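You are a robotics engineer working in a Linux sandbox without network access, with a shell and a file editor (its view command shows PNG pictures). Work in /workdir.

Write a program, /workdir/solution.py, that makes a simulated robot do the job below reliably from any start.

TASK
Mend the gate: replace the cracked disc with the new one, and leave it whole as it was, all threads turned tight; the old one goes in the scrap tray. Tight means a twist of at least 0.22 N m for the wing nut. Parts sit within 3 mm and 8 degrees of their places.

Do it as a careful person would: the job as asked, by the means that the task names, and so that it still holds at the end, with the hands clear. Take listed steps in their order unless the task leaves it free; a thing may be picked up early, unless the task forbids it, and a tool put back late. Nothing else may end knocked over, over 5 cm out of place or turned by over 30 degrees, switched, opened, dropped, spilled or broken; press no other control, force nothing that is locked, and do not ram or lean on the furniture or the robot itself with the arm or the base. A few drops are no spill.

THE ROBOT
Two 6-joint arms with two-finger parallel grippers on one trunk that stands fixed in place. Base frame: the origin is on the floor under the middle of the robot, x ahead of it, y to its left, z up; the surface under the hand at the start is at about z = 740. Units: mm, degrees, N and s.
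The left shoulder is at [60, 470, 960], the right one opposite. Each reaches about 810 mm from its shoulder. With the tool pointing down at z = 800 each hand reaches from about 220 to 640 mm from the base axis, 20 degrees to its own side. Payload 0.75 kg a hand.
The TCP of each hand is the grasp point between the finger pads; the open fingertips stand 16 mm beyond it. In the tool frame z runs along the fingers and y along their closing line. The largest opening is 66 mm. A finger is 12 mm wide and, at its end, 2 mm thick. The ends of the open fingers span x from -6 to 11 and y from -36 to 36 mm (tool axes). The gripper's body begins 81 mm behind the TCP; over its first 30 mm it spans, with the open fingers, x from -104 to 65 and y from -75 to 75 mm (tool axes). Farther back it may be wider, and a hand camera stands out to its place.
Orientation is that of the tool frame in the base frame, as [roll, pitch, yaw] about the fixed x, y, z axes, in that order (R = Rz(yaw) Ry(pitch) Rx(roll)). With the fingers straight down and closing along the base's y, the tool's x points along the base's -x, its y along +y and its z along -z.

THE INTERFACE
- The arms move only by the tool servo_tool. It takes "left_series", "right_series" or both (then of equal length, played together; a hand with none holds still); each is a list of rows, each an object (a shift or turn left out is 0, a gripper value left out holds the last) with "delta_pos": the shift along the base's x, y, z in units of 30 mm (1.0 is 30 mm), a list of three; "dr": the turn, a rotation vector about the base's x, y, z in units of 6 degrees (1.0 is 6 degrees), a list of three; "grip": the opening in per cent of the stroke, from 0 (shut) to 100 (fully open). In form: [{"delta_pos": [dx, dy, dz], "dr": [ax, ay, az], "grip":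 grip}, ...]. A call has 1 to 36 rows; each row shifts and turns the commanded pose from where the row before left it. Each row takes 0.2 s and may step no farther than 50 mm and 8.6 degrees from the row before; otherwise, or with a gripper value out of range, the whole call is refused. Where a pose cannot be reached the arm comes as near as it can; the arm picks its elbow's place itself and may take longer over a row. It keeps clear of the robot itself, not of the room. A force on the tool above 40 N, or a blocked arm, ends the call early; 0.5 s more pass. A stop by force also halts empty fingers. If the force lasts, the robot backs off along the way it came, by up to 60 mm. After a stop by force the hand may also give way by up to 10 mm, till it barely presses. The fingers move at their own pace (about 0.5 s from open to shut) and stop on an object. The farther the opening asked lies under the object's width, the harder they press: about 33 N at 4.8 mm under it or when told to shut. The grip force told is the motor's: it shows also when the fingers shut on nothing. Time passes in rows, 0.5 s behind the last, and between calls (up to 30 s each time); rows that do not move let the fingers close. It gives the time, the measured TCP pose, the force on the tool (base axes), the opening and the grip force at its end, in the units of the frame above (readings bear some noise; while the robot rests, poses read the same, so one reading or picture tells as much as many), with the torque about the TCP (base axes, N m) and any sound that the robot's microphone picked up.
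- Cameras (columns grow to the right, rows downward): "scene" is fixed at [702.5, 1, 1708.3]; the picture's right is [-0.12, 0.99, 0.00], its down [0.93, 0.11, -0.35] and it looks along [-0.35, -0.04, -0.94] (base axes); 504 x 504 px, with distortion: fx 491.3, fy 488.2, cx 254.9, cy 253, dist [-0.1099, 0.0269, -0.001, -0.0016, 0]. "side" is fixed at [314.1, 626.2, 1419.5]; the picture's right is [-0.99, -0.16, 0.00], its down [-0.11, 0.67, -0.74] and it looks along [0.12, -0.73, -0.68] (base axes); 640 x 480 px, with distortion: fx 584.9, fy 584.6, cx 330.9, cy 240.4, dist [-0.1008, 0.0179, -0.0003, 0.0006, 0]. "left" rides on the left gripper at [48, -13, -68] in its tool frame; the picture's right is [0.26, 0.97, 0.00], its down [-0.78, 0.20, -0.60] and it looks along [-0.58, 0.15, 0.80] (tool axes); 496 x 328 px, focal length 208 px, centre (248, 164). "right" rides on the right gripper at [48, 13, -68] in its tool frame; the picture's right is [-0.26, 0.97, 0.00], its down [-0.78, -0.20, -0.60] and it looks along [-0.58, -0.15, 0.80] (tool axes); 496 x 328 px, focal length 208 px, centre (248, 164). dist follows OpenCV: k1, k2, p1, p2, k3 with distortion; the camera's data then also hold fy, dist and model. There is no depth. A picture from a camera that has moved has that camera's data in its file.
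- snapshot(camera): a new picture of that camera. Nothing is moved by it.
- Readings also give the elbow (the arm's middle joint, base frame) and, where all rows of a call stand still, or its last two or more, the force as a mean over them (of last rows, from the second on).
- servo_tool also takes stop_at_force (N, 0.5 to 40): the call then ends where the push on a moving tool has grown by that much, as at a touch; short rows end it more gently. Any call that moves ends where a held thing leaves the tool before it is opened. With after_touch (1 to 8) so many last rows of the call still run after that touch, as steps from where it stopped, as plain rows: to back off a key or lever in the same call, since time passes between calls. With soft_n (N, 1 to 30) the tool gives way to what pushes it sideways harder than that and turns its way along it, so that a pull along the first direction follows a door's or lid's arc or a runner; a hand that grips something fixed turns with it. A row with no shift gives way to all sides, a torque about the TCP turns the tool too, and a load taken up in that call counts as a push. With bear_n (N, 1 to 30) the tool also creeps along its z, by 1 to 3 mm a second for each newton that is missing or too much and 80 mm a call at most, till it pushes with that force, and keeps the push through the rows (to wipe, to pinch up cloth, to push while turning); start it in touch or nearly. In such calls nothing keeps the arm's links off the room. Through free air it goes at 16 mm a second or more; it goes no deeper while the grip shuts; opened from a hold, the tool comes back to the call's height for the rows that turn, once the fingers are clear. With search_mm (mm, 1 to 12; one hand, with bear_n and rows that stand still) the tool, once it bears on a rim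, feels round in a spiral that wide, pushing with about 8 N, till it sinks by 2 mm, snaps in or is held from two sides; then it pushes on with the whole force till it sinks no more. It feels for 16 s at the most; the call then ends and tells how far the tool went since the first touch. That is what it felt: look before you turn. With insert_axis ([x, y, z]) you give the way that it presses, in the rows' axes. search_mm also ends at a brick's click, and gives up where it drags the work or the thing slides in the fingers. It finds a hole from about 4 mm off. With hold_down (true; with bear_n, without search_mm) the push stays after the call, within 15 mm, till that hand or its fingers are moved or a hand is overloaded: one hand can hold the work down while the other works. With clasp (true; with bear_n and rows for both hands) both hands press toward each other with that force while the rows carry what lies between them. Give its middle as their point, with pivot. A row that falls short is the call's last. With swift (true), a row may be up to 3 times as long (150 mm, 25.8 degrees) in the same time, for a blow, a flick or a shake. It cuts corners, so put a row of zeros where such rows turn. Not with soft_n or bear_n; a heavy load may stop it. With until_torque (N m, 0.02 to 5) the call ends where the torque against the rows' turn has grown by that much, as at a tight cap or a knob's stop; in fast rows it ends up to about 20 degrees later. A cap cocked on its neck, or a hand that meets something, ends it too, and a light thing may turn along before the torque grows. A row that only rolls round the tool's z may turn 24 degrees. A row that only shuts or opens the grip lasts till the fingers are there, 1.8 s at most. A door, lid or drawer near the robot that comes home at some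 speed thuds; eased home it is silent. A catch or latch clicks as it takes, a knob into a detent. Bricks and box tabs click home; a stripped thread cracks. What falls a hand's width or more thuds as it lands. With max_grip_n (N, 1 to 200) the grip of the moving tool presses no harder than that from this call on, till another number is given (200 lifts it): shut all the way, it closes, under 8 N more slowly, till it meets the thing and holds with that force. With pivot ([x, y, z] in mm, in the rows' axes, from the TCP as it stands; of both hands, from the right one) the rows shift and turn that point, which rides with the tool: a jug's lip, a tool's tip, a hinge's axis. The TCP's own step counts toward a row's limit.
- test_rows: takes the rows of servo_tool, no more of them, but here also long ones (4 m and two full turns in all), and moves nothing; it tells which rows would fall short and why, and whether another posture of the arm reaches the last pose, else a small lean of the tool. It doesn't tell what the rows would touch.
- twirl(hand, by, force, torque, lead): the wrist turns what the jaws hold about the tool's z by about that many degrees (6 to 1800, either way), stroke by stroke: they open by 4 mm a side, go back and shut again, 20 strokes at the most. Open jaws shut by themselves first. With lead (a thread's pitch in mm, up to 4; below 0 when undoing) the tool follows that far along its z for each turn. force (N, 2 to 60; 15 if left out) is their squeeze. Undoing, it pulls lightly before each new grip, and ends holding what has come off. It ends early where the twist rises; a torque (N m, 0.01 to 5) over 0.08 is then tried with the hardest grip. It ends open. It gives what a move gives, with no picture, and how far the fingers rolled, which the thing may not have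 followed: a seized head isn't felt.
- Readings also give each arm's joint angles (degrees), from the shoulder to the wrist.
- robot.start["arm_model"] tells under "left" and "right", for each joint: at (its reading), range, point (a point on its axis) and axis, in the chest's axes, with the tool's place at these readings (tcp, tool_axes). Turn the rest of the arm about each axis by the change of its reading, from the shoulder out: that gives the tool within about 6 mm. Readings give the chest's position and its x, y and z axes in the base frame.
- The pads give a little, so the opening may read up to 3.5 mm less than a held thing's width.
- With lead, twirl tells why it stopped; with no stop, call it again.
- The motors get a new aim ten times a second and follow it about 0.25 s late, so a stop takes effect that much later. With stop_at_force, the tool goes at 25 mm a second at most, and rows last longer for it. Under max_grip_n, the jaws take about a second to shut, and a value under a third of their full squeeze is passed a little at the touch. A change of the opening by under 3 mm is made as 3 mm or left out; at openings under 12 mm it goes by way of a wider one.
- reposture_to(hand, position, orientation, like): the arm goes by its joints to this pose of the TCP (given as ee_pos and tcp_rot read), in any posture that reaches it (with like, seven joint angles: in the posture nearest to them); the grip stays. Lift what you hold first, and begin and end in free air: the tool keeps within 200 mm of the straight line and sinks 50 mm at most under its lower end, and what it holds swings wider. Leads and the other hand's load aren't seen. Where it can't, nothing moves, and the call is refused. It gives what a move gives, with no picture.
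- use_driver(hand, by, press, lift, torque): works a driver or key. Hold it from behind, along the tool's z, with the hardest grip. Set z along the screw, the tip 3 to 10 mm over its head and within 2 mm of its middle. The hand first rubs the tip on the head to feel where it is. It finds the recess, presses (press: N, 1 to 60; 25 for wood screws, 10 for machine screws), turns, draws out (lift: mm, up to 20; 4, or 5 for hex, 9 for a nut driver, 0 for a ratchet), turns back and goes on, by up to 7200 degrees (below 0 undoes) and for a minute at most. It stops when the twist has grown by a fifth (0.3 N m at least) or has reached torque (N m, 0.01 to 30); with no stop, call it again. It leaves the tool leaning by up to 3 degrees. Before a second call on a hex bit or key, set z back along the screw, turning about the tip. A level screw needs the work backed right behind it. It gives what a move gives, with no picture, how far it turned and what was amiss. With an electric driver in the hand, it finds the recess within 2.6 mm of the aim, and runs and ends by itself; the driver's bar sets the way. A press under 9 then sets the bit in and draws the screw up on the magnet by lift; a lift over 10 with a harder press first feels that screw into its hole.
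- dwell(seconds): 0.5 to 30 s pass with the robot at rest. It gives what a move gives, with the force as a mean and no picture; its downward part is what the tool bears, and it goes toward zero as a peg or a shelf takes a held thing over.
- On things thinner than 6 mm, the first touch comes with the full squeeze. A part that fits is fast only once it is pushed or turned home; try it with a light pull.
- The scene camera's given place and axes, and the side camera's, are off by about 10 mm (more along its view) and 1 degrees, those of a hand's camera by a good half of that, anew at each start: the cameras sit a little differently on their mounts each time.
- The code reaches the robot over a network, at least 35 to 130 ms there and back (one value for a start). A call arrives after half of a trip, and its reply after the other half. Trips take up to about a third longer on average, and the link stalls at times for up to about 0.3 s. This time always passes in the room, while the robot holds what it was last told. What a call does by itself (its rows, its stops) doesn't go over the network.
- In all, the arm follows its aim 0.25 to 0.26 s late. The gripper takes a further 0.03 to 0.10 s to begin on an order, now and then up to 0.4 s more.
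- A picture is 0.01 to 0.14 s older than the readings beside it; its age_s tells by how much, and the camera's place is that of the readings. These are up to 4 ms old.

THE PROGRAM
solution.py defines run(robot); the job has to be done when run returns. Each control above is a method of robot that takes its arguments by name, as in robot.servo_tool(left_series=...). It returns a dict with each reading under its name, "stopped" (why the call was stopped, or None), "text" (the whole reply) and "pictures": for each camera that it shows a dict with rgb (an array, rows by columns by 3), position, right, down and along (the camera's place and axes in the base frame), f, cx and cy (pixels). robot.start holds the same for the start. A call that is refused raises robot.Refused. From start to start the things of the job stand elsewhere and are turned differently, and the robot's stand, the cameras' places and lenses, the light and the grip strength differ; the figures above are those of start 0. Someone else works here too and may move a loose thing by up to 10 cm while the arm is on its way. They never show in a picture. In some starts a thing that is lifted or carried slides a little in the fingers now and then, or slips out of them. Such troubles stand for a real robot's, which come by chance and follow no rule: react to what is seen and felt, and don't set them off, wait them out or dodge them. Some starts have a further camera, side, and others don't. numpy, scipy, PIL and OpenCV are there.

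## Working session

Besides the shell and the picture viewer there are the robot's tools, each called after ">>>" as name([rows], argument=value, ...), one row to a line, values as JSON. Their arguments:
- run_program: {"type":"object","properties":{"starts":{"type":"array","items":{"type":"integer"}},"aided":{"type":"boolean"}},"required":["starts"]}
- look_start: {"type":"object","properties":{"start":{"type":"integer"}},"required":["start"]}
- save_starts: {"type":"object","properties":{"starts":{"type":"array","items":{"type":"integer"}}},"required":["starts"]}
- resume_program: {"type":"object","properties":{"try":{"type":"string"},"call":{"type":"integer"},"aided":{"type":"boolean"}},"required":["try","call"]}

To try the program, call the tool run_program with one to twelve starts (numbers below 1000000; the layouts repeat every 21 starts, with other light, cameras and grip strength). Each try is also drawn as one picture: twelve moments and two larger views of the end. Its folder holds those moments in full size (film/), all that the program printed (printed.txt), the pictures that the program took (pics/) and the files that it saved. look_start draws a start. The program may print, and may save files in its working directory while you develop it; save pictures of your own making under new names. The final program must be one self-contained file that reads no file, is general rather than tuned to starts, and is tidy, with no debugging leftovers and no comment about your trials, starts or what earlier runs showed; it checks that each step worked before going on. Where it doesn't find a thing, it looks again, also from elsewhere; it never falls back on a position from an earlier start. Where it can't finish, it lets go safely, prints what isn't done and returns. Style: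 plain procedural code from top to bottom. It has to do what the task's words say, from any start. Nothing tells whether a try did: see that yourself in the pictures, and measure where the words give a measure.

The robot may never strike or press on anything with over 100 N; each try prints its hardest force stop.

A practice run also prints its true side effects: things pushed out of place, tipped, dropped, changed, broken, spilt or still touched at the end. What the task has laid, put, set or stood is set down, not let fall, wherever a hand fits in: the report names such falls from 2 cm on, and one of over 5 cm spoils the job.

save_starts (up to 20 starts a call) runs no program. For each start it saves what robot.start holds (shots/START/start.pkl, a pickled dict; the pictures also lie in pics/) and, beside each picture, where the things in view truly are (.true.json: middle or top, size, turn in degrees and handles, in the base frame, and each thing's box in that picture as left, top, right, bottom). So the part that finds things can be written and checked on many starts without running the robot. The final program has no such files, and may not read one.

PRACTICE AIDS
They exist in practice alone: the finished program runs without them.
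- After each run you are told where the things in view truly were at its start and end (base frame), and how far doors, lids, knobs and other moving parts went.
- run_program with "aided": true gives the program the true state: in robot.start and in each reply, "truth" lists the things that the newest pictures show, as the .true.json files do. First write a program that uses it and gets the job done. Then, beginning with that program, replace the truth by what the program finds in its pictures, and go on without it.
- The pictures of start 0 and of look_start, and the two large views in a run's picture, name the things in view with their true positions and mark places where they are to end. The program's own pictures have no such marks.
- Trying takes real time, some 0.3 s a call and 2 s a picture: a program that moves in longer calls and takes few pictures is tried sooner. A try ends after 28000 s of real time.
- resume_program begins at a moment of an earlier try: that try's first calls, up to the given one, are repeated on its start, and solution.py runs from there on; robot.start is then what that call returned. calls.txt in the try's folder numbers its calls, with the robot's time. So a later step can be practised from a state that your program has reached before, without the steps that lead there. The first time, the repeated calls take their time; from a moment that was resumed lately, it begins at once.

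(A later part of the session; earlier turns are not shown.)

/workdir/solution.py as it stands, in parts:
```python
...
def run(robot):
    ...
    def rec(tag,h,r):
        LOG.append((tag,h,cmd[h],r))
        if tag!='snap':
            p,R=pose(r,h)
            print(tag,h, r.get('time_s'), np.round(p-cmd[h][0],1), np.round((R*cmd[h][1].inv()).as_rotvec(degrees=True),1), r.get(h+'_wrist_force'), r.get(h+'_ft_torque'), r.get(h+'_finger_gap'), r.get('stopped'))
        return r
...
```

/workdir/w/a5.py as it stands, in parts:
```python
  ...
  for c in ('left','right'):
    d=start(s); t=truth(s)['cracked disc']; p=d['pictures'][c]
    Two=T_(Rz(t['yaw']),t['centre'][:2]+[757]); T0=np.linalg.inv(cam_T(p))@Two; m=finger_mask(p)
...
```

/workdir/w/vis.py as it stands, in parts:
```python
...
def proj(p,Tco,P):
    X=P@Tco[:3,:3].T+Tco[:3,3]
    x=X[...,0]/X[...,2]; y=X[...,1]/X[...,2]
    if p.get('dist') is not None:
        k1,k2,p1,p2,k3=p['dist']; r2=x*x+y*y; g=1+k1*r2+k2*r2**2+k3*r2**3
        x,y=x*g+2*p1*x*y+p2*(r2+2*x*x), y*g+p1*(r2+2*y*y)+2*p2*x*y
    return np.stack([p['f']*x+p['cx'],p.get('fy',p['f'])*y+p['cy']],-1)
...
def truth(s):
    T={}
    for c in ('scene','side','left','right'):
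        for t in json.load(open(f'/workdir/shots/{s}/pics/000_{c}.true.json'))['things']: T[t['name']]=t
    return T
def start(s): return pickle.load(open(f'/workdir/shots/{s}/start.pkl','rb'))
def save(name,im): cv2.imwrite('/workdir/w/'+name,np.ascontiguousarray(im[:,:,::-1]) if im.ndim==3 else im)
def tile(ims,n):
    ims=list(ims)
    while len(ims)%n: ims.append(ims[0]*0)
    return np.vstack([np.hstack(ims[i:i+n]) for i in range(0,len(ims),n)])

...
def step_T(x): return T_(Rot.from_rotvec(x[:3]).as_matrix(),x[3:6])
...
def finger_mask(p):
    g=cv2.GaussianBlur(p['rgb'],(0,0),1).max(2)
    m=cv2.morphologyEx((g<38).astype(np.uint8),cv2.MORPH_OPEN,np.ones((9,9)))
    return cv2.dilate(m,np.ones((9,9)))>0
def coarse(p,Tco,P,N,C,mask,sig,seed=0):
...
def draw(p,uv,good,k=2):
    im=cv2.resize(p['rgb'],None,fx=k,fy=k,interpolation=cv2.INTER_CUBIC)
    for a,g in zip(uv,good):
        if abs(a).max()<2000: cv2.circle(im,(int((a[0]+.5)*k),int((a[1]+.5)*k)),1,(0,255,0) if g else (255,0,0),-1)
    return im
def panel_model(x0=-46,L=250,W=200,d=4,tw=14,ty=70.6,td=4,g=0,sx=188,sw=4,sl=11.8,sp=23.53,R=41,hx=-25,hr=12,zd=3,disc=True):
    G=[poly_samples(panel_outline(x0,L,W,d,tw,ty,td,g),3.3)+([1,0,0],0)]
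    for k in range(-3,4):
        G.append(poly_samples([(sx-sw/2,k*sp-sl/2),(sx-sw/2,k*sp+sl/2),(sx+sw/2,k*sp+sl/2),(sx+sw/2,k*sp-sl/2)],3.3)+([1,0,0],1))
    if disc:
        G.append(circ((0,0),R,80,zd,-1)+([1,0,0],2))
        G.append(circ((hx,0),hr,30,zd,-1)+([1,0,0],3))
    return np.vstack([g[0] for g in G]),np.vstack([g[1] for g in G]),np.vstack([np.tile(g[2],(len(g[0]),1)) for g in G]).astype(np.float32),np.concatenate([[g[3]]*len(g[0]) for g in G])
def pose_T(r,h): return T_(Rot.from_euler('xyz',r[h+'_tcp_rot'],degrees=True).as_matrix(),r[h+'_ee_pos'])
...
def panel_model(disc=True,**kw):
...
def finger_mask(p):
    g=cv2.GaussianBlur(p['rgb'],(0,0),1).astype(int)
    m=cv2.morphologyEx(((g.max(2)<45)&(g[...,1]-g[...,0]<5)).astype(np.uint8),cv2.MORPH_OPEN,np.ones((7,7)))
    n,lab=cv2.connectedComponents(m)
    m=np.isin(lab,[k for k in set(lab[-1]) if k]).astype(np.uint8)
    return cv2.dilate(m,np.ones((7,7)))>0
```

```bash
cd /workdir; cat > w/fing.py <<'E'
import sys; sys.path.insert(0,'/workdir/w'); from vis import *
def nominal(h):
    s=1 if h=='left' else -1
    R=np.array([[.2555*s,.9668,0],[0,0,0],[-.5768,.1526*s,.8025]]); R[1]=np.cross(R[2],R[0])
    return np.linalg.inv(T_(Rot.from_matrix(R.T).as_matrix(),[47.6,-12.6*s,-67.9]))
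FP=dict(ax=6,ay=2,az=16,adx=.3,ady=.35,cx=-6,cy=0,cz=16,cdx=0.0,cdy=0,bx=6,by=0,bz=16)
def finger_model(gap,q=FP):
    P=[];T=[];G=[]
    for s in (-1,1):
        m=np.array([1,s,1.])
        A=np.array([q['ax'],gap/2+q['ay'],q['az']])*m; B=np.array([q['bx'],gap/2+q['by'],q['bz']])*m; C=np.array([q['cx'],gap/2+q['cy'],q['cz']])*m
        dA=np.array([q['adx'],q['ady'],-1])*m; dC=np.array([q['cdx'],q['cdy'],-1])*m
        for u in np.linspace(2,26,16): P.append(A+u*dA); T.append(s*dA); G.append(0)
        for u in np.linspace(.2,.8,6): P.append(B+u*(C-B)); T.append(-s*(C-B)); G.append(1)
        for u in np.linspace(3,40,16): P.append(C+u*dC); T.append(-s*dC); G.append(2)
    return np.array(P),np.array(T),np.array(G)
def edges(p,img,Tco,P,Tg,rng):
    uv=proj(p,Tco,P); t=proj(p,Tco,P+.01*Tg)-uv; n=np.c_[t[:,1],-t[:,0]]; n/=np.linalg.norm(n,axis=1)[:,None]+1e-12
    s=np.arange(-rng-1,rng+1.01,.5)
    g=(uv[:,None]+s[None,:,None]*n[:,None]).astype(np.float32)
    prof=cv2.remap(img,g[...,0],g[...,1],cv2.INTER_LINEAR,borderMode=cv2.BORDER_REPLICATE)
    d=prof[:,2:]-prof[:,:-2]
    k=1+np.argmax((d/(prof[:,:-2]+10))[:,1:-1],1); i=np.arange(len(P))
    for _ in range(2):
        k=np.clip(k+(d[i,k+1]>d[i,k]),1,d.shape[1]-2)
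    a,b,c=d[i,k-1],d[i,k],d[i,k+1]
    off=s[k+1]+.5*np.clip(.5*(a-c)/np.minimum(a-2*b+c,-1e-6),-1,1)
    H,W=img.shape[:2]
    ok=(uv[:,0]>2)&(uv[:,0]<W-3)&(uv[:,1]>2)&(uv[:,1]<H-3)&(b>=a)&(b>=c)&(b>4)
    return uv,n,off,ok
def load_sets():
    S=[]
    for s in (1,2,4,10):
        L=pickle.load(open(f'/workdir/runs/004_start{s}/log.pkl','rb'))
        for hh in ('left','right'):
            v=[(L[i][3]['pictures'][hh],L[i-1][3][hh+'_finger_gap']) for i in range(len(L)) if L[i][0]=='snap' and L[i][1]==hh]
            S.append((s,hh,[x for x in v if x[1]>28]))
    return S
if __name__=='__main__':
    S=load_sets(); out=[]
    for s,h,v in S[4:6]:
        for p,gap in (v[0],v[3]):
            P,T,G=finger_model(gap); uv=proj(p,nominal(h),P); out.append(draw(p,uv,G!=1))
    save('m.png',tile(out,2))
E
python3 w/fing.py
```

```text
(no output)
```

View /workdir/w/m.png

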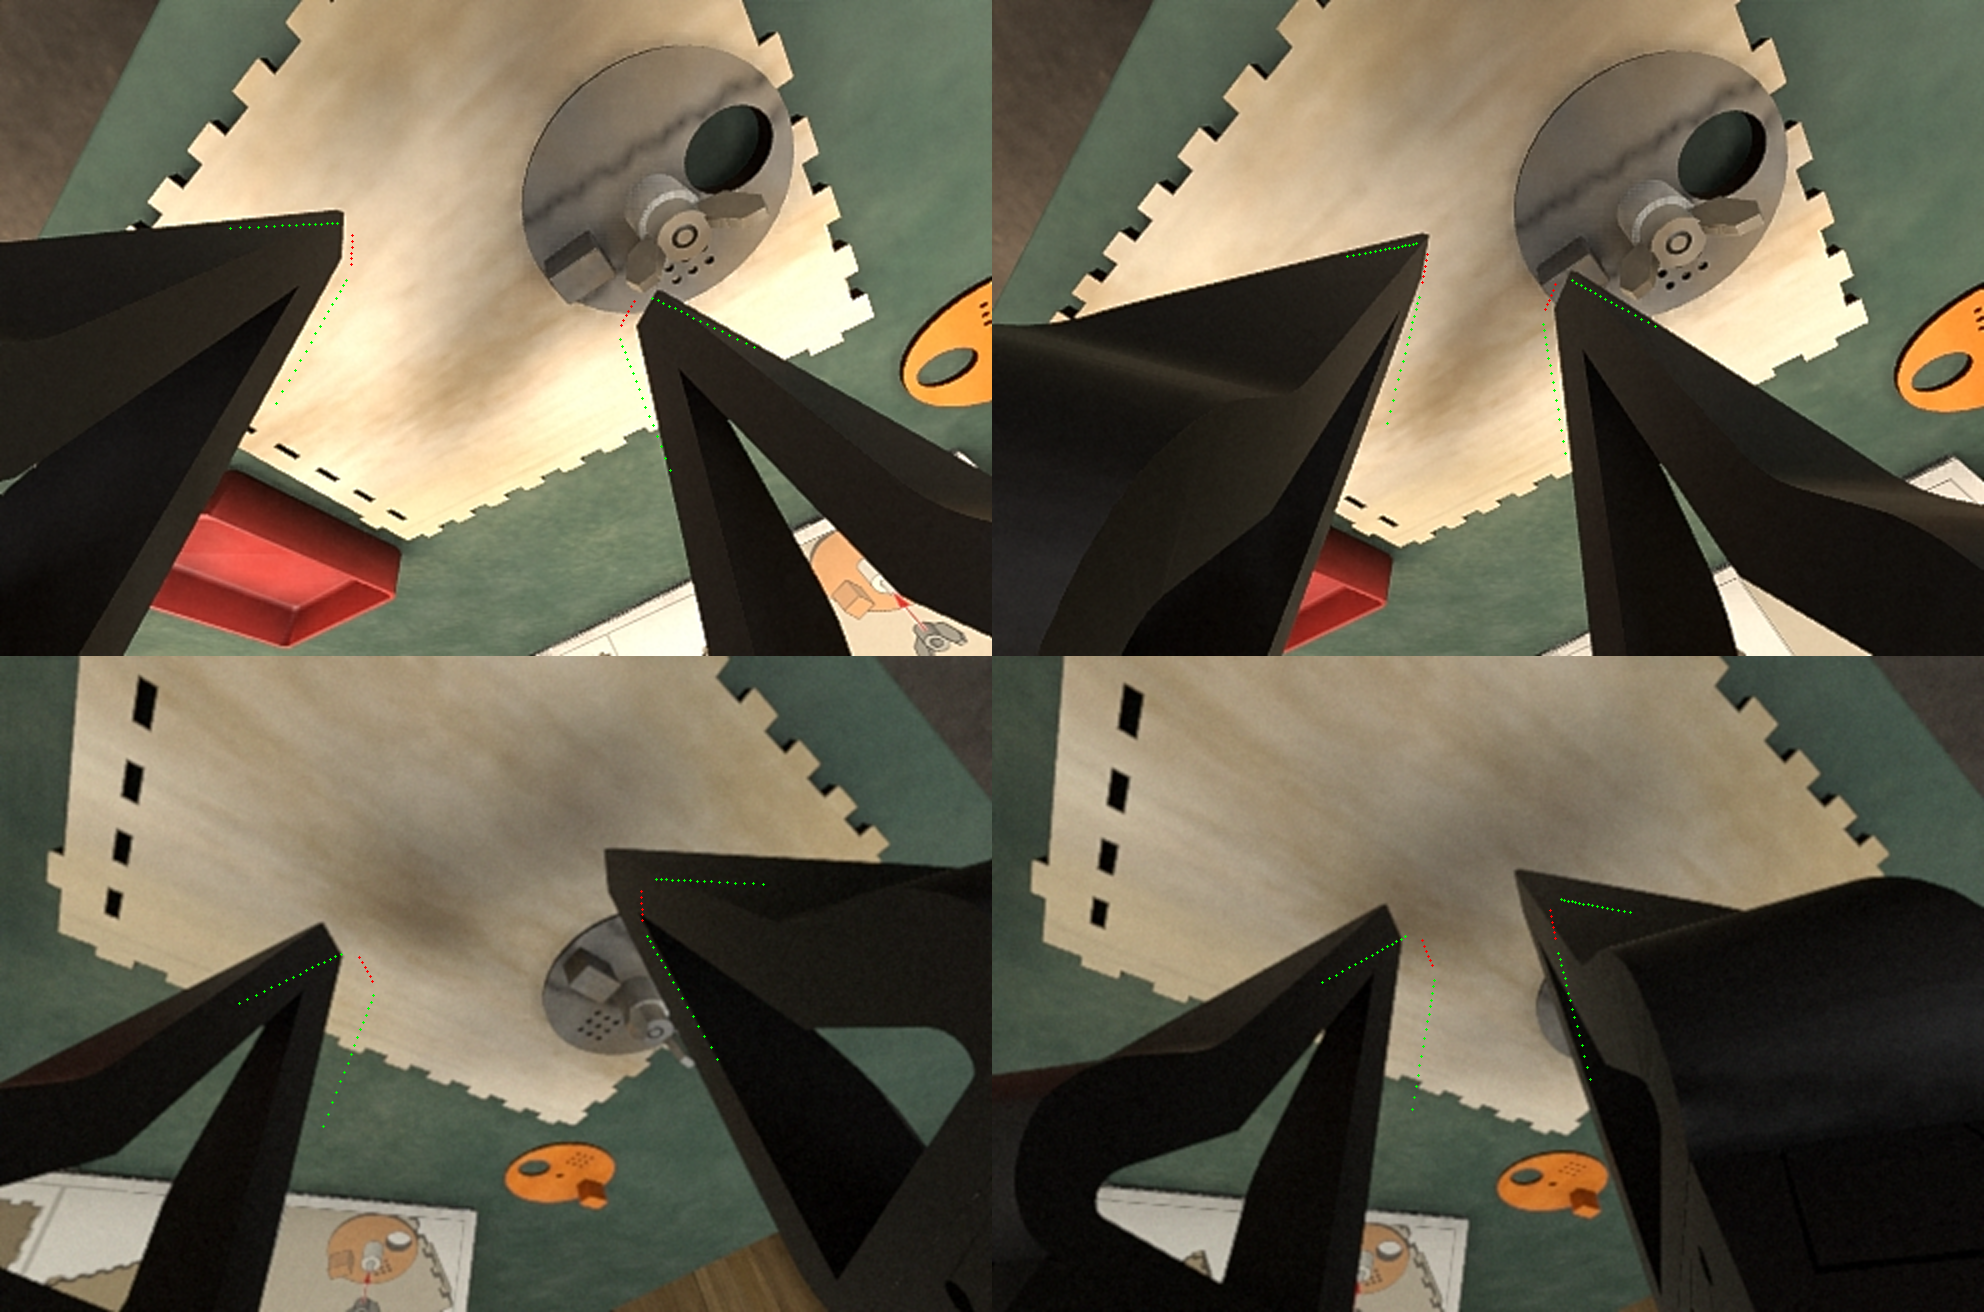

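```bash
cd /workdir; cat > w/fing2.py <<'E'
import sys; sys.path.insert(0,'/workdir/w'); from fing import *
S=load_sets()
for s in range(40):
    d=start(s)
    for h in ('left','right'): S.append((s,h,[(d['pictures'][h],d[h+'_finger_gap'])]))
def gray(p): return cv2.GaussianBlur(p['rgb'].astype(np.float32).mean(2),(0,0),.6)
def coarse_mount(h,p,gap):
    rs=np.random.default_rng(0); P,Tg,G=finger_model(gap); Ts=np.array([nominal(h)])
    lg=np.log(np.clip(gray(p),15,90)); H,W=lg.shape
    for blur,sc in ((5,1),(3,.4),(1.5,.12)):
        f=cv2.GaussianBlur(lg,(0,0),blur); gx=cv2.Sobel(f,-1,1,0)*blur/8; gy=cv2.Sobel(f,-1,0,1)*blur/8
        _,nn,_,_=edges(p,lg,Ts[0],P,Tg,2); n=3000
        x=rs.normal(size=(n,6))*np.array([.01]*3+[4.5]*3)*sc; x[:len(Ts)]=0
        D=np.tile(np.eye(4),(n,1,1)); D[:,:3,:3]=Rot.from_rotvec(x[:,:3]).as_matrix(); D[:,:3,3]=x[:,3:]
        Ts=D@Ts[np.arange(n)%len(Ts)]
        X=P@Ts[:,:3,:3].transpose(0,2,1)+Ts[:,None,:3,3]
        u=np.clip(p['f']*X[...,0]/X[...,2]+p['cx']+.5,0,W-1).astype(int); v=np.clip(p['f']*X[...,1]/X[...,2]+p['cy']+.5,0,H-1).astype(int)
        Ts=Ts[np.argsort(-np.tanh(3*(gx[v,u]*nn[:,0]+gy[v,u]*nn[:,1])).sum(1))[:20]]
    return Ts[0]
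def logT(D): return np.r_[Rot.from_matrix(D[:3,:3]).as_rotvec(),D[:3,3]]
Ts=[coarse_mount(h,*v[0]) for s,h,v in S]
imgs=[[gray(p) for p,g in v] for s,h,v in S]
keys=['ax','ay','adx','ady','cx','cy','cdx','cdy','bx','by','az','cz']
W0=np.diag(1/np.array([.01]*3+[3.5]*3+[.5])**2)*.3**2
for it,rng in enumerate((8,6,5,4,3,3,2,2,2,2,2,2,2,2)):
    H=np.eye(len(keys))*1e-2; g=np.zeros(len(keys)); st=[]; rr=[]
    for i,(s,h,v) in enumerate(S):
        Js=[];As=[];Os=[];Ws=[]
        for (p,gap),img in zip(v,imgs[i]):
            P,Tg,G=finger_model(gap); uv,n,off,ok=edges(p,img,Ts[i],P,Tg,rng)
            Js.append(np.stack([((proj(p,step_T(np.eye(6)[k]*1e-4)@Ts[i],P)-uv)*n).sum(1)/1e-4 for k in range(6)]+[np.ones(len(P))],1))
            As.append(np.stack([((proj(p,Ts[i],finger_model(gap,{**FP,k:FP[k]+1e-3})[0])-uv)*n).sum(1)/1e-3 for k in keys],1)); Os.append(off); Ws.append(ok)
        J,A,off,ok=map(np.concatenate,(Js,As,Os,Ws)); x0=np.r_[logT(Ts[i]@np.linalg.inv(nominal(h))),0]
        x=np.zeros(7)
        for k in range(4):
            w=ok/(1+((off-J@x)/(rng*.3))**2)**2
            Hi=np.linalg.inv(J.T@(J*w[:,None])+W0); b=J.T@(w*off)-W0@x0; x=Hi@b
        B=J.T@(A*w[:,None]); H+=A.T@(A*w[:,None])-B.T@Hi@B; g+=A.T@(w*off)-B.T@x; st.append((Hi,B,x)); rr.append(np.median(abs(off-J@x)[ok]))
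    for k in ('az','cz'): j=keys.index(k); H[j,j]+=1; g[j]+=16-FP[k]
    dx=np.linalg.solve(H,g)
    for k,d in zip(keys,dx): FP[k]+=d
    for i,(Hi,B,x) in enumerate(st): Ts[i]=step_T(x-Hi@B@dx)@Ts[i]
    print('%.3f %.3f'%(np.median(rr),np.max(rr)),{k:round(float(v),3) for k,v in FP.items()})
X=np.array([np.r_[np.linalg.inv(T)[:3,3]-np.linalg.inv(nominal(h))[:3,3],np.degrees(logT(T@np.linalg.inv(nominal(h)))[:3]),x[2][6],r] for T,(s,h,v),x,r in zip(Ts,S,st,rr)])
print(X.mean(0),X.std(0))
for i in range(8): print(S[i][:2],X[i],X[8+2*S[i][0]+i%2])
print(np.sqrt(np.diag(st[0][0]))*.3, np.sqrt(np.diag(st[10][0]))*.3)
out=[]
for i in (0,3,5):
    s,h,v=S[i]
    for p,gap in (v[0],v[3]):
        P,T,G=finger_model(gap); uv=proj(p,Ts[i],P); out.append(draw(p,uv,G!=1,4)[250:850,500:1450])
save('m.png',tile(out,2)); pickle.dump((FP,[(s,h,T) for (s,h,v),T in zip(S,Ts)]),open('w/mounts.pkl','wb'))
E
time python3 w/fing2.py
```

```text
0.333 1.182 {'ax': 8.071, 'ay': 1.655, 'az': 16.005, 'adx': 0.202, 'ady': 0.439, 'cx': -2.441, 'cy': 0.136, 'cz': 15.596, 'cdx': -0.274, 'cdy': 0.074, 'bx': 6.0, 'by': -0.168, 'bz': 16.0}
0.231 0.354 {'ax': 8.271, 'ay': 2.03, 'az': 16.002, 'adx': 0.201, 'ady': 0.43, 'cx': -1.482, 'cy': -0.147, 'cz': 16.14, 'cdx': -0.358, 'cdy': 0.099, 'bx': 5.941, 'by': -0.161, 'bz': 16.0}
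0.098 0.147 {'ax': 8.266, 'ay': 2.017, 'az': 16.0, 'adx': 0.202, 'ady': 0.429, 'cx': -1.433, 'cy': -0.16, 'cz': 15.987, 'cdx': -0.364, 'cdy': 0.101, 'bx': 6.309, 'by': -0.145, 'bz': 16.0}
0.096 0.157 {'ax': 8.271, 'ay': 2.023, 'az': 16.0, 'adx': 0.202, 'ady': 0.429, 'cx': -1.426, 'cy': -0.157, 'cz': 16.012, 'cdx': -0.363, 'cdy': 0.1, 'bx': 6.281, 'by': -0.147, 'bz': 16.0}
0.096 0.151 {'ax': 8.271, 'ay': 2.007, 'az': 16.0, 'adx': 0.202, 'ady': 0.43, 'cx': -1.409, 'cy': -0.162, 'cz': 15.984, 'cdx': -0.364, 'cdy': 0.101, 'bx': 6.31, 'by': -0.141, 'bz': 16.0}
0.095 0.147 {'ax': 8.27, 'ay': 2.011, 'az': 16.0, 'adx': 0.202, 'ady': 0.43, 'cx': -1.416, 'cy': -0.159, 'cz': 15.989, 'cdx': -0.364, 'cdy': 0.1, 'bx': 6.27, 'by': -0.142, 'bz': 16.0}
0.092 0.139 {'ax': 8.26, 'ay': 2.023, 'az': 16.0, 'adx': 0.202, 'ady': 0.43, 'cx': -1.409, 'cy': -0.158, 'cz': 15.978, 'cdx': -0.364, 'cdy': 0.1, 'bx': 6.241, 'by': -0.14, 'bz': 16.0}
0.091 0.138 {'ax': 8.261, 'ay': 2.033, 'az': 16.0, 'adx': 0.202, 'ady': 0.43, 'cx': -1.406, 'cy': -0.16, 'cz': 15.997, 'cdx': -0.364, 'cdy': 0.1, 'bx': 6.192, 'by': -0.143, 'bz': 16.0}
0.091 0.140 {'ax': 8.262, 'ay': 2.033, 'az': 16.0, 'adx': 0.202, 'ady': 0.43, 'cx': -1.41, 'cy': -0.157, 'cz': 15.99, 'cdx': -0.364, 'cdy': 0.1, 'bx': 6.186, 'by': -0.139, 'bz': 16.0}
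0.091 0.148 {'ax': 8.258, 'ay': 2.038, 'az': 16.0, 'adx': 0.202, 'ady': 0.43, 'cx': -1.41, 'cy': -0.157, 'cz': 15.997, 'cdx': -0.364, 'cdy': 0.1, 'bx': 6.164, 'by': -0.14, 'bz': 16.0}
0.090 0.153 {'ax': 8.257, 'ay': 2.031, 'az': 16.0, 'adx': 0.202, 'ady': 0.43, 'cx': -1.414, 'cy': -0.155, 'cz': 15.985, 'cdx': -0.363, 'cdy': 0.1, 'bx': 6.157, 'by': -0.136, 'bz': 16.0}
0.089 0.148 {'ax': 8.259, 'ay': 2.04, 'az': 16.0, 'adx': 0.202, 'ady': 0.43, 'cx': -1.403, 'cy': -0.16, 'cz': 15.993, 'cdx': -0.364, 'cdy': 0.1, 'bx': 6.124, 'by': -0.14, 'bz': 16.0}
0.091 0.148 {'ax': 8.261, 'ay': 2.037, 'az': 16.0, 'adx': 0.202, 'ady': 0.43, 'cx': -1.402, 'cy': -0.163, 'cz': 15.986, 'cdx': -0.364, 'cdy': 0.1, 'bx': 6.108, 'by': -0.142, 'bz': 16.0}
0.090 0.151 {'ax': 8.256, 'ay': 2.024, 'az': 16.0, 'adx': 0.202, 'ady': 0.43, 'cx': -1.409, 'cy': -0.158, 'cz': 15.976, 'cdx': -0.363, 'cdy': 0.1, 'bx': 6.07, 'by': -0.134, 'bz': 16.0}
[ 0.    0.08 -0.27  0.03 -0.04  0.   -0.08  0.09] [4.91 4.   5.23 0.32 0.39 0.35 0.18 0.02]
(1, 'left') [ 2.3  -1.37 -4.09  0.52 -0.42  0.01 -0.19  0.12] [ 2.06 -1.1  -3.85  0.35 -0.33 -0.05  0.03  0.08]
(1, 'right') [ 4.07  0.33 -7.2   0.15 -0.38 -0.51 -0.31  0.1 ] [ 3.99  0.15 -7.16  0.09 -0.43 -0.51 -0.2   0.1 ]
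(2, 'left') [10.6  -5.21 -3.47  0.15 -0.44 -0.21 -0.31  0.12] [10.6  -4.46 -3.47  0.05 -0.06 -0.24 -0.14  0.08]
(2, 'right') [-2.94 -6.2   5.69  0.2   0.03 -0.13 -0.34  0.09] [-3.07 -6.16  5.71  0.15  0.09 -0.15 -0.28  0.09]
(4, 'left') [-2.9  -0.18  7.12  0.22 -0.29  0.25 -0.16  0.12] [-3.01 -0.15  7.44  0.17 -0.32  0.19  0.14  0.12]
(4, 'right') [-3.58  5.   -3.83  0.51 -0.67 -0.46 -0.24  0.11] [-3.73  4.99 -3.55  0.41 -0.61 -0.38 -0.03  0.07]
(10, 'left') [ 3.1   0.02 -0.15 -0.3   0.3   0.28 -0.58  0.09] [ 2.83  0.06 -0.08 -0.45  0.28  0.27 -0.34  0.08]
(10, 'right') [-2.13  5.94 -1.32  0.1   0.13  0.   -0.05  0.09] [-2.17  5.85 -0.95  0.09  0.13  0.04  0.13  0.14]
[0.   0.   0.   0.1  0.11 0.11 0.05] [0.   0.   0.   0.25 0.22 0.23 0.12]
real	0m10.601s
user	0m10.383s
sys	0m0.444s
```

View /workdir/w/m.png

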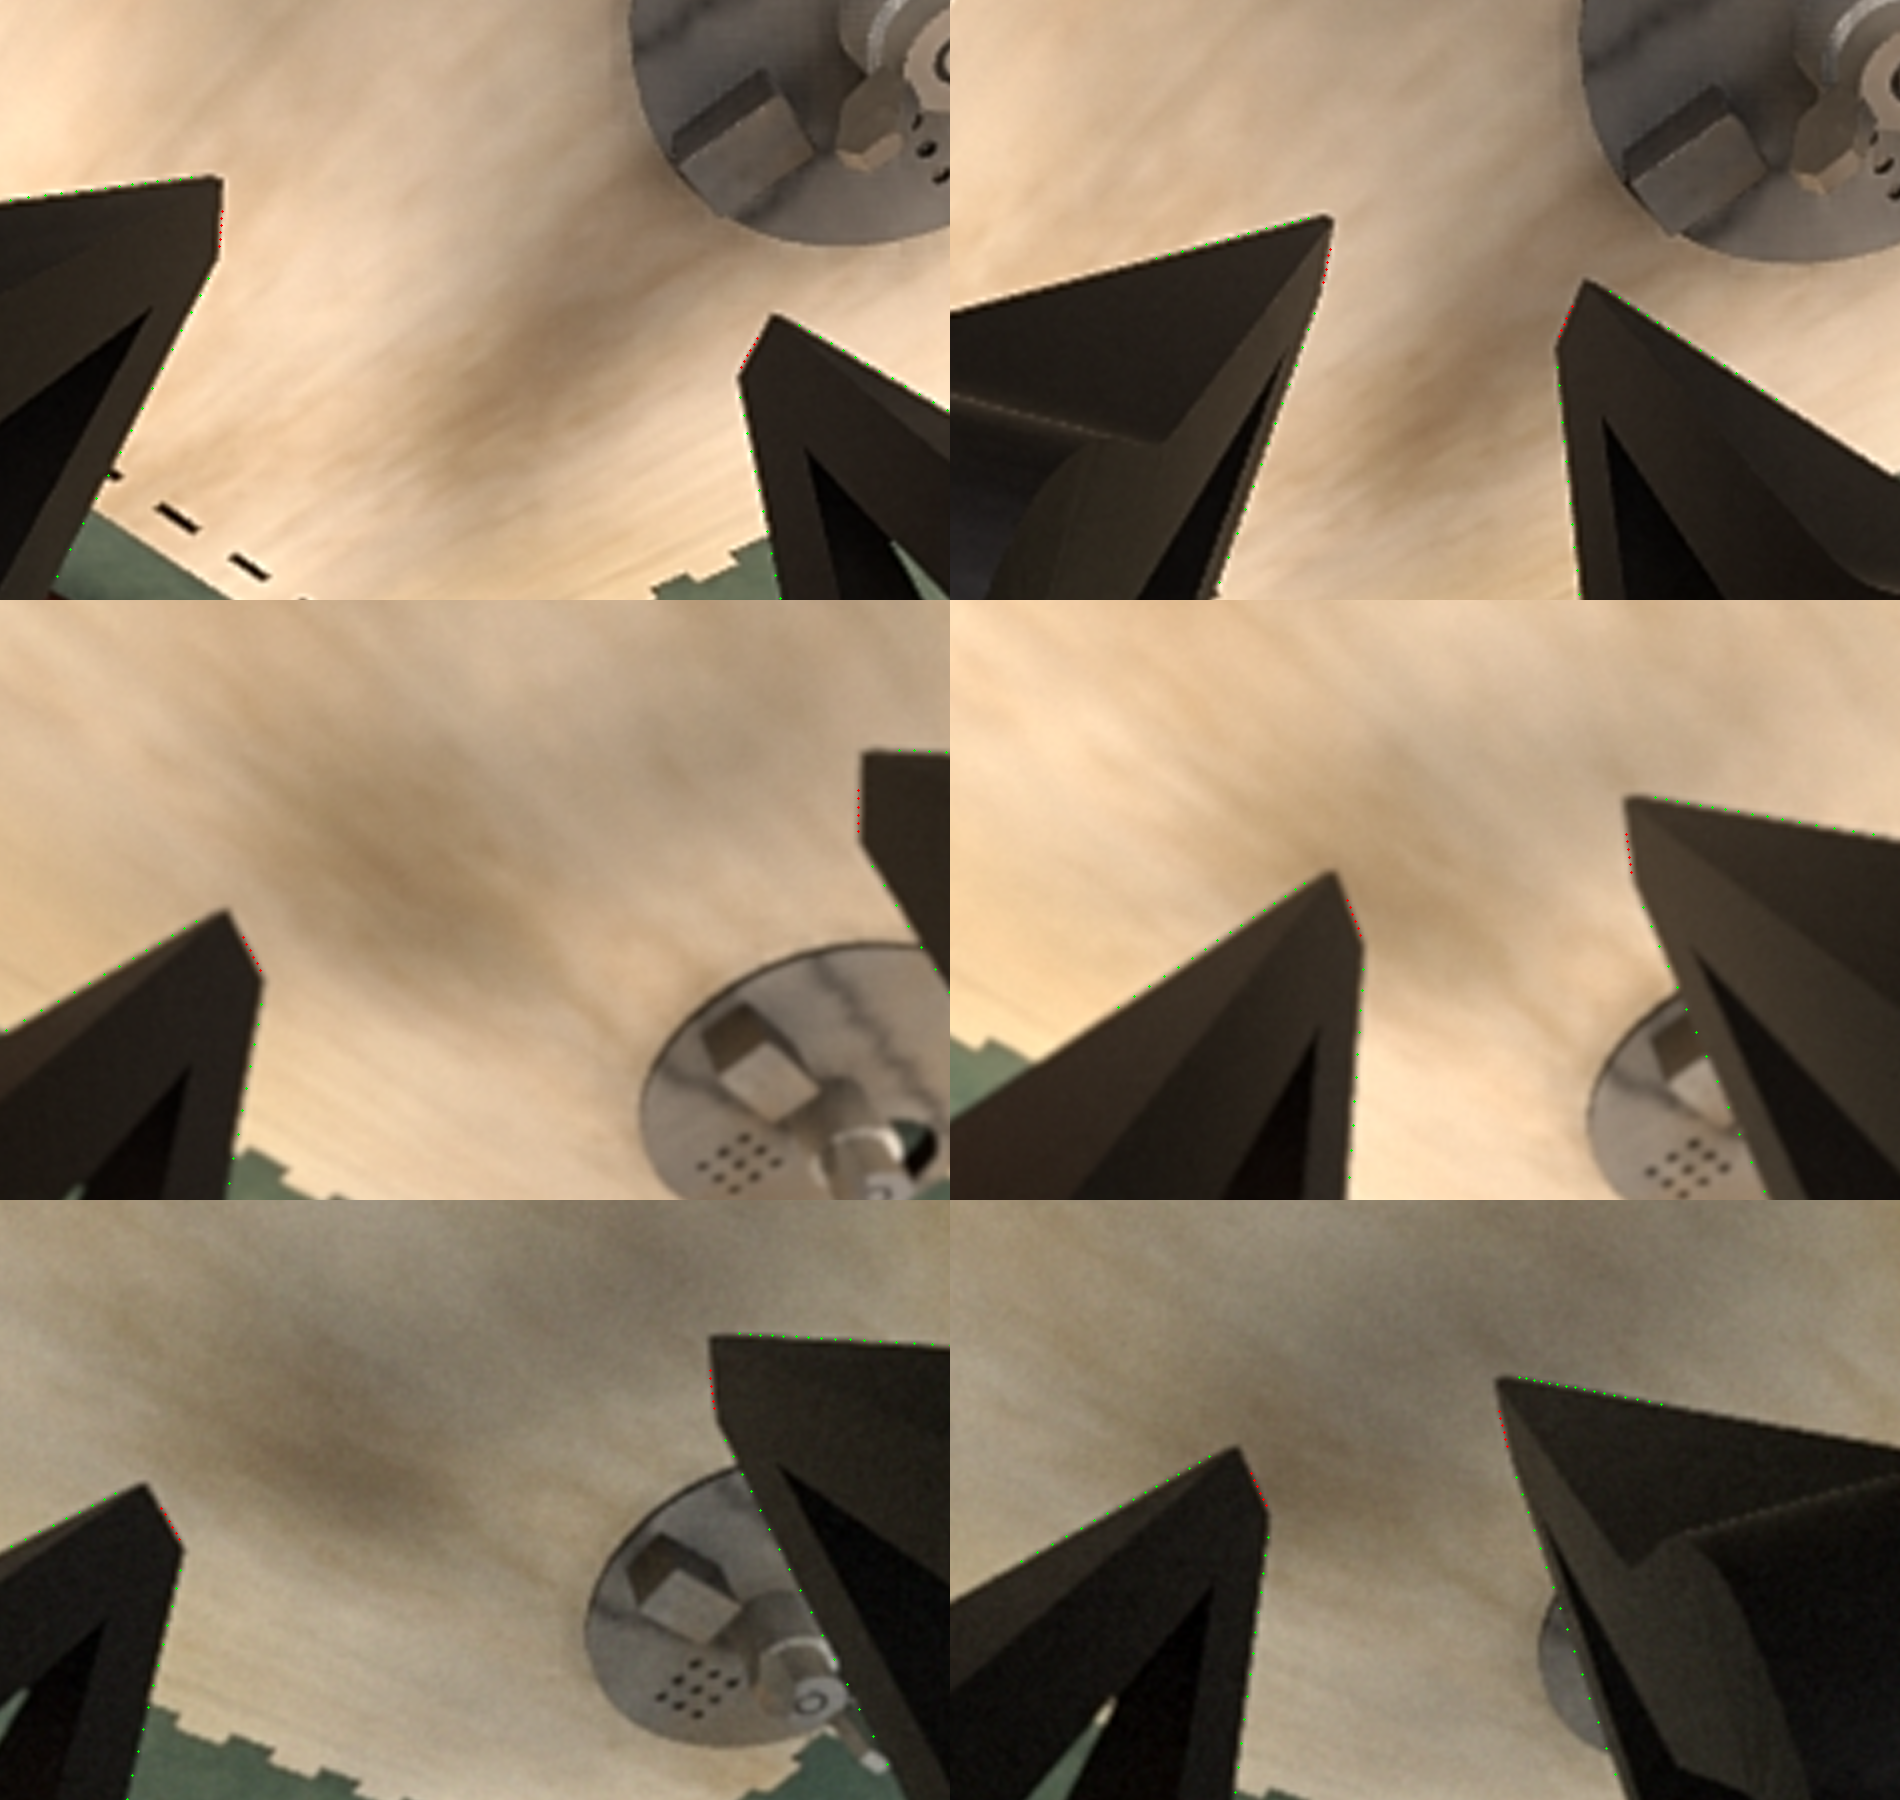

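```bash
cd /workdir; cat > w/a8.py <<'E'
import sys; sys.path.insert(0,'/workdir/w'); from vis import *; from kin import *
np.set_printoptions(precision=2,suppress=True,linewidth=200,sign=' ',floatmode='fixed')
FP,MT=pickle.load(open('w/mounts.pkl','rb'))
mount={}
for s,h,T in MT[::-1]: mount[s,h]=T
def model(T,disc=True):
    P,N,C,G=panel_model(disc=disc)
    cam=np.linalg.inv(T)[:3,3]
    near=(G==2)&(((cam-P)*N).sum(1)<0)
    P[near,2]=0
    return P,N,C,G
def ana(s,h,p,r):
    t=truth(s)['cracked disc']; Two=T_(Rz(t['yaw']),t['centre'][:2]+[757])
    Tr=pose_T(r,h); T0=mount[s,h]@np.linalg.inv(Tr)@Two; m=finger_mask(p); P,N,C,G=model(T0)
    T=coarse(p,T0,P[::2],N[::2],C[::2],m,np.array([.04]*3+[5]*3))
    T,f=fit(p,T,P,N,C,mask=m,ranges=(4,3,2,2,2,2))
    Tt=Two@np.linalg.inv(T)@mount[s,h]
    q=ik(start(s)['arm_model'][h],Tr[:3,3],Tr[:3,:3],r[h+'_joint angles']); qt=ik(start(s)['arm_model'][h],Tt[:3,3],Tt[:3,:3],q)
    print(s,h[0],f['inl'].sum(),f['ok'].sum(),Tt[:3,3]-Tr[:3,3],Rot.from_matrix(Tt[:3,:3]@Tr[:3,:3].T).as_rotvec(degrees=True),'dq',(qt-q)[IDX],'q',np.round(q[IDX]).astype(int))
L=pickle.load(open('runs/003_start0/log.pkl','rb'))
ana(0,'left',start(0)['pictures']['left'],start(0))
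for i,(tag,r) in enumerate(L):
    if tag=='snap': ana(0,'left',r['pictures']['left'],L[i-1][1])
for s in (1,2,4,10):
    L=pickle.load(open(f'runs/004_start{s}/log.pkl','rb'))
    for hh in ('left','right'):
      ana(s,hh,start(s)['pictures'][hh],start(s))
      for i,(tag,h,c,r) in enumerate(L):
        if tag=='snap' and h==hh and L[i-1][3][h+'_finger_gap']>35: ana(s,h,r['pictures'][h],L[i-1][3])
E
python3 w/a8.py
```

```text
0 l 272 283 [ 1.31 -1.88  0.28] [ 1.60 -2.09 -1.65] dq [ 1.18  0.46 -0.70 -2.64  0.25 -0.29] q [ 52  19  75   0  87  52]
0 l 232 247 [ 0.04 -2.15 -0.65] [ 1.67 -1.94 -1.43] dq [ 1.05  0.58 -0.94 -2.57  0.33 -0.48] q [ 49  48  40   0  92  48]
0 l 181 194 [-0.50 -1.86 -1.59] [ 1.58 -2.17 -1.80] dq [ 1.11  0.12  0.12 -2.69 -0.47 -0.33] q [ 49  49  49   0  82  48]
0 l 175 185 [-0.24 -2.08 -1.30] [ 1.62 -2.02 -1.98] dq [ 1.07  0.35 -0.38 -2.65 -0.07 -0.34] q [ 49  50  52   0  77  48]
0 l 137 145 [-0.19 -1.90 -1.04] [ 1.63 -1.93 -2.04] dq [ 1.03  0.37 -0.47 -2.58  0.06 -0.43] q [ 49  50  53   0  77  48]
0 l 130 140 [-0.07 -1.85 -0.88] [ 1.42 -1.94 -2.04] dq [ 0.98  0.21 -0.21 -2.46 -0.21 -0.50] q [ 49  50  53   0  77  48]
0 l 333 335 [ 0.15 -1.76 -1.43] [ 1.75 -1.77 -2.13] dq [ 1.00  0.64 -0.95 -2.56  0.46 -0.55] q [ 48  51  52   1  78 -42]
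0 l 202 209 [ 0.26 -1.98 -0.97] [ 1.93 -1.94 -2.10] dq [ 1.10  0.72 -1.17 -2.81  0.61 -0.44] q [  48   53   49    0   81 -131]
0 l 212 215 [-0.33 -1.85 -0.85] [ 1.68 -1.81 -2.03] dq [ 1.05  0.44 -0.68 -2.57  0.30 -0.30] q [ 48  53  52   1  77   2]
0 l 165 173 [-0.32 -2.25 -0.94] [ 1.71 -2.03 -2.16] dq [ 1.14  0.40 -0.52 -2.76  0.08 -0.27] q [49 52 54 -1 76 93]
0 l 156 164 [-0.02 -2.19 -0.80] [ 1.91 -2.05 -2.01] dq [ 1.16  0.57 -0.87 -2.90  0.40 -0.15] q [ 49  52  52  -1  78 139]
0 l 171 177 [ 0.00 -2.14 -0.87] [ 1.69 -1.90 -2.19] dq [ 1.07  0.50 -0.76 -2.65  0.29 -0.41] q [ 49  52  54   0  76  49]
1 l 273 279 [-5.11 -6.52  2.03] [-3.72  0.75  3.20] dq [-0.28 -1.38  1.60  2.92 -2.71  2.58] q [ 51  12  83   0  85  51]
1 l 272 281 [-4.76 -6.08  1.96] [-3.64  1.30  3.71] dq [-0.30 -1.70  3.00  3.09 -3.83  2.44] q [ 59  50  55   1  75   0]
1 l 265 277 [-4.78 -6.06  1.95] [-3.63  1.26  3.70] dq [-0.29 -1.71  3.01  3.06 -3.84  2.45] q [ 59  50  55   1  75   0]
1 l 251 264 [-4.62 -6.32  1.93] [-3.61  1.34  3.70] dq [-0.31 -1.59  2.80  3.13 -3.70  2.39] q [ 59  50  55   1  75   0]
1 l 273 284 [-4.78 -6.35  1.70] [-3.58  1.28  3.73] dq [-0.28 -1.59  2.82  3.07 -3.73  2.47] q [ 59  50  55   1  75   0]
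1 r 198 198 [-1.72  4.85  2.69] [ 2.68  0.46  5.56] dq [-0.47 -0.52  0.26  2.45 -0.79 -6.38] q [ 36  15  83   0  83  36]
1 r 251 263 [-1.68  1.90  0.36] [ 2.25  0.89  4.70] dq [-0.58 -0.64  1.17  2.46 -1.64 -6.42] q [55 37 79  1 63 -1]
1 r 233 244 [-1.53  1.80  0.30] [ 2.30  0.94  4.71] dq [-0.62 -0.64  1.18  2.51 -1.67 -6.50] q [55 38 79  1 63 -1]
1 r 223 226 [-1.61  1.69  0.24] [ 2.27  0.90  4.64] dq [-0.60 -0.66  1.23  2.45 -1.70 -6.38] q [55 38 79  1 63 -1]
1 r 251 263 [-1.64  1.84  0.47] [ 2.30  0.96  4.67] dq [-0.61 -0.65  1.17  2.51 -1.63 -6.45] q [54 38 79  1 63 -1]
2 l 215 225 [ 5.18  5.25  1.57] [ 1.04  1.51 -1.52] dq [-1.11  1.11 -2.03  0.50  2.66 -2.64] q [ 53  23  70   0  88  53]
2 l 293 306 [ 2.60  4.94  1.47] [ 1.20  1.01 -1.45] dq [-0.59  0.49 -1.22  0.33  2.30 -2.07] q [63 50 55  1 75 -1]
2 l 280 297 [ 2.86  5.31  1.37] [ 1.19  1.09 -1.47] dq [-0.66  0.46 -1.14  0.40  2.28 -2.18] q [64 50 55  1 75 -1]
2 l 265 277 [ 2.76  4.98  1.32] [ 1.15  0.94 -1.40] dq [-0.59  0.42 -1.05  0.29  2.12 -2.03] q [64 50 56  1 75 -1]
2 l 282 296 [ 2.77  5.21  1.39] [ 1.20  0.95 -1.44] dq [-0.59  0.41 -1.04  0.27  2.17 -2.05] q [64 50 55  1 75 -1]
2 r 188 189 [-1.26 -0.99  1.22] [ 1.02  1.79 -2.11] dq [-1.12  0.31 -0.56  1.83  1.29  0.56] q [ 30  -4 108   0  76  30]
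2 r 246 254 [-0.23 -3.39  1.91] [ 0.25  1.79 -2.63] dq [-0.99 -0.13 -0.19  1.87  1.27  0.58] q [ 50  26 100   1  54  -1]
2 r 225 241 [-0.27 -3.27  1.82] [ 0.20  1.83 -2.62] dq [-0.97 -0.08 -0.26  1.87  1.36  0.58] q [  50   26  100    1   53    0]
2 r 207 220 [-0.08 -3.53  1.94] [ 0.30  1.84 -2.70] dq [-1.05 -0.14 -0.18  1.96  1.27  0.51] q [  50   26  100    0   53    0]
2 r 240 257 [-0.40 -3.49  1.98] [ 0.34  1.85 -2.64] dq [-1.03 -0.18 -0.11  2.01  1.22  0.44] q [ 50  26 101   0  53  -1]
4 l 341 353 [ 4.13  4.58  1.92] [ 1.90  0.69 -3.95] dq [-0.47  1.22 -1.99 -0.82  2.63 -4.53] q [ 50   8  75   0  97  50]
4 l 286 298 [ 1.51  3.87 -0.30] [ 1.85  0.37 -4.36] dq [-0.04  1.03 -1.90 -0.93  2.59 -4.15] q [ 53  50  56   1  74   0]
4 l 272 287 [ 1.67  3.66 -0.40] [ 1.83  0.42 -4.38] dq [-0.05  1.12 -2.05 -0.91  2.66 -4.18] q [ 53  50  56   1  75   0]
4 l 258 271 [ 1.69  3.67 -0.38] [ 1.81  0.40 -4.39] dq [-0.05  1.10 -2.03 -0.91  2.63 -4.19] q [ 53  50  56   1  75   0]
4 l 282 294 [ 1.40  4.02 -0.24] [ 1.74  0.40 -4.32] dq [-0.06  0.92 -1.70 -0.87  2.43 -4.15] q [ 53  50  55   1  75   0]
4 r 245 256 [-1.30  4.24  1.23] [ 2.03  0.53 -4.92] dq [-0.33 -0.37  0.31  1.88 -0.99  4.44] q [ 42  14  80   0  87  42]
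4 r 224 231 [-1.46  2.47  0.60] [ 1.76  0.69 -5.31] dq [-0.29 -0.75  1.36  1.66 -1.67  4.54] q [ 51  50  54   1  75   0]
4 r 215 219 [-1.45  2.45  0.61] [ 1.74  0.68 -5.32] dq [-0.29 -0.74  1.35  1.65 -1.66  4.56] q [ 51  50  55   1  75   0]
4 r 190 195 [-1.34  2.55  0.92] [ 1.82  0.74 -5.29] dq [-0.33 -0.75  1.31  1.77 -1.64  4.43] q [ 51  50  55   1  75   0]
4 r 225 230 [-1.36  2.48  0.79] [ 1.82  0.76 -5.36] dq [-0.34 -0.74  1.30  1.79 -1.63  4.48] q [ 51  50  55   1  75   0]
10 l 187 196 [-1.84 -4.16 -0.30] [-1.39 -0.94  0.18] dq [ 0.38 -0.82  1.37  0.33 -2.19  0.50] q [ 45  24  76   0  81  45]
10 l 314 319 [-1.27 -4.39  0.30] [-1.46 -0.39  0.25] dq [ 0.19 -0.54  1.01  0.47 -1.92  0.29] q [ 58  50  55   1  75   0]
10 l 293 304 [-1.32 -4.38  0.34] [-1.56 -0.39  0.23] dq [ 0.17 -0.63  1.17  0.53 -2.07  0.23] q [ 58  50  55   1  75   0]
10 l 279 288 [-1.43 -4.42  0.43] [-1.55 -0.35  0.22] dq [ 0.18 -0.61  1.11  0.56 -2.00  0.21] q [58 50 55  1 75 -1]
10 l 311 321 [-1.34 -4.08  0.19] [-1.58 -0.36  0.22] dq [ 0.15 -0.69  1.30  0.58 -2.15  0.17] q [58 50 55  1 75 -1]
10 r 353 360 [ 1.92 -0.98  0.90] [-0.59  1.03  0.73] dq [-0.49  0.89 -1.37  0.40  1.60 -1.20] q [ 51   9  79   0  92  51]
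10 r 229 232 [ 1.03 -1.88 -0.10] [-0.52  0.93  0.51] dq [-0.38  0.51 -0.92  0.40  1.43 -1.04] q [50 37 79  1 63 -1]
10 r 217 218 [ 1.08 -1.81 -0.04] [-0.54  0.93  0.53] dq [-0.37  0.53 -0.96  0.38  1.47 -1.04] q [50 37 79  1 63 -1]
10 r 196 198 [ 1.03 -1.80 -0.01] [-0.58  0.94  0.52] dq [-0.36  0.55 -1.01  0.36  1.53 -1.01] q [50 37 79  1 63 -1]
10 r 231 231 [ 1.38 -1.75  0.01] [-0.60  0.98  0.61] dq [-0.40  0.62 -1.13  0.38  1.62 -1.15] q [ 50  38  79   1  63   0]
```

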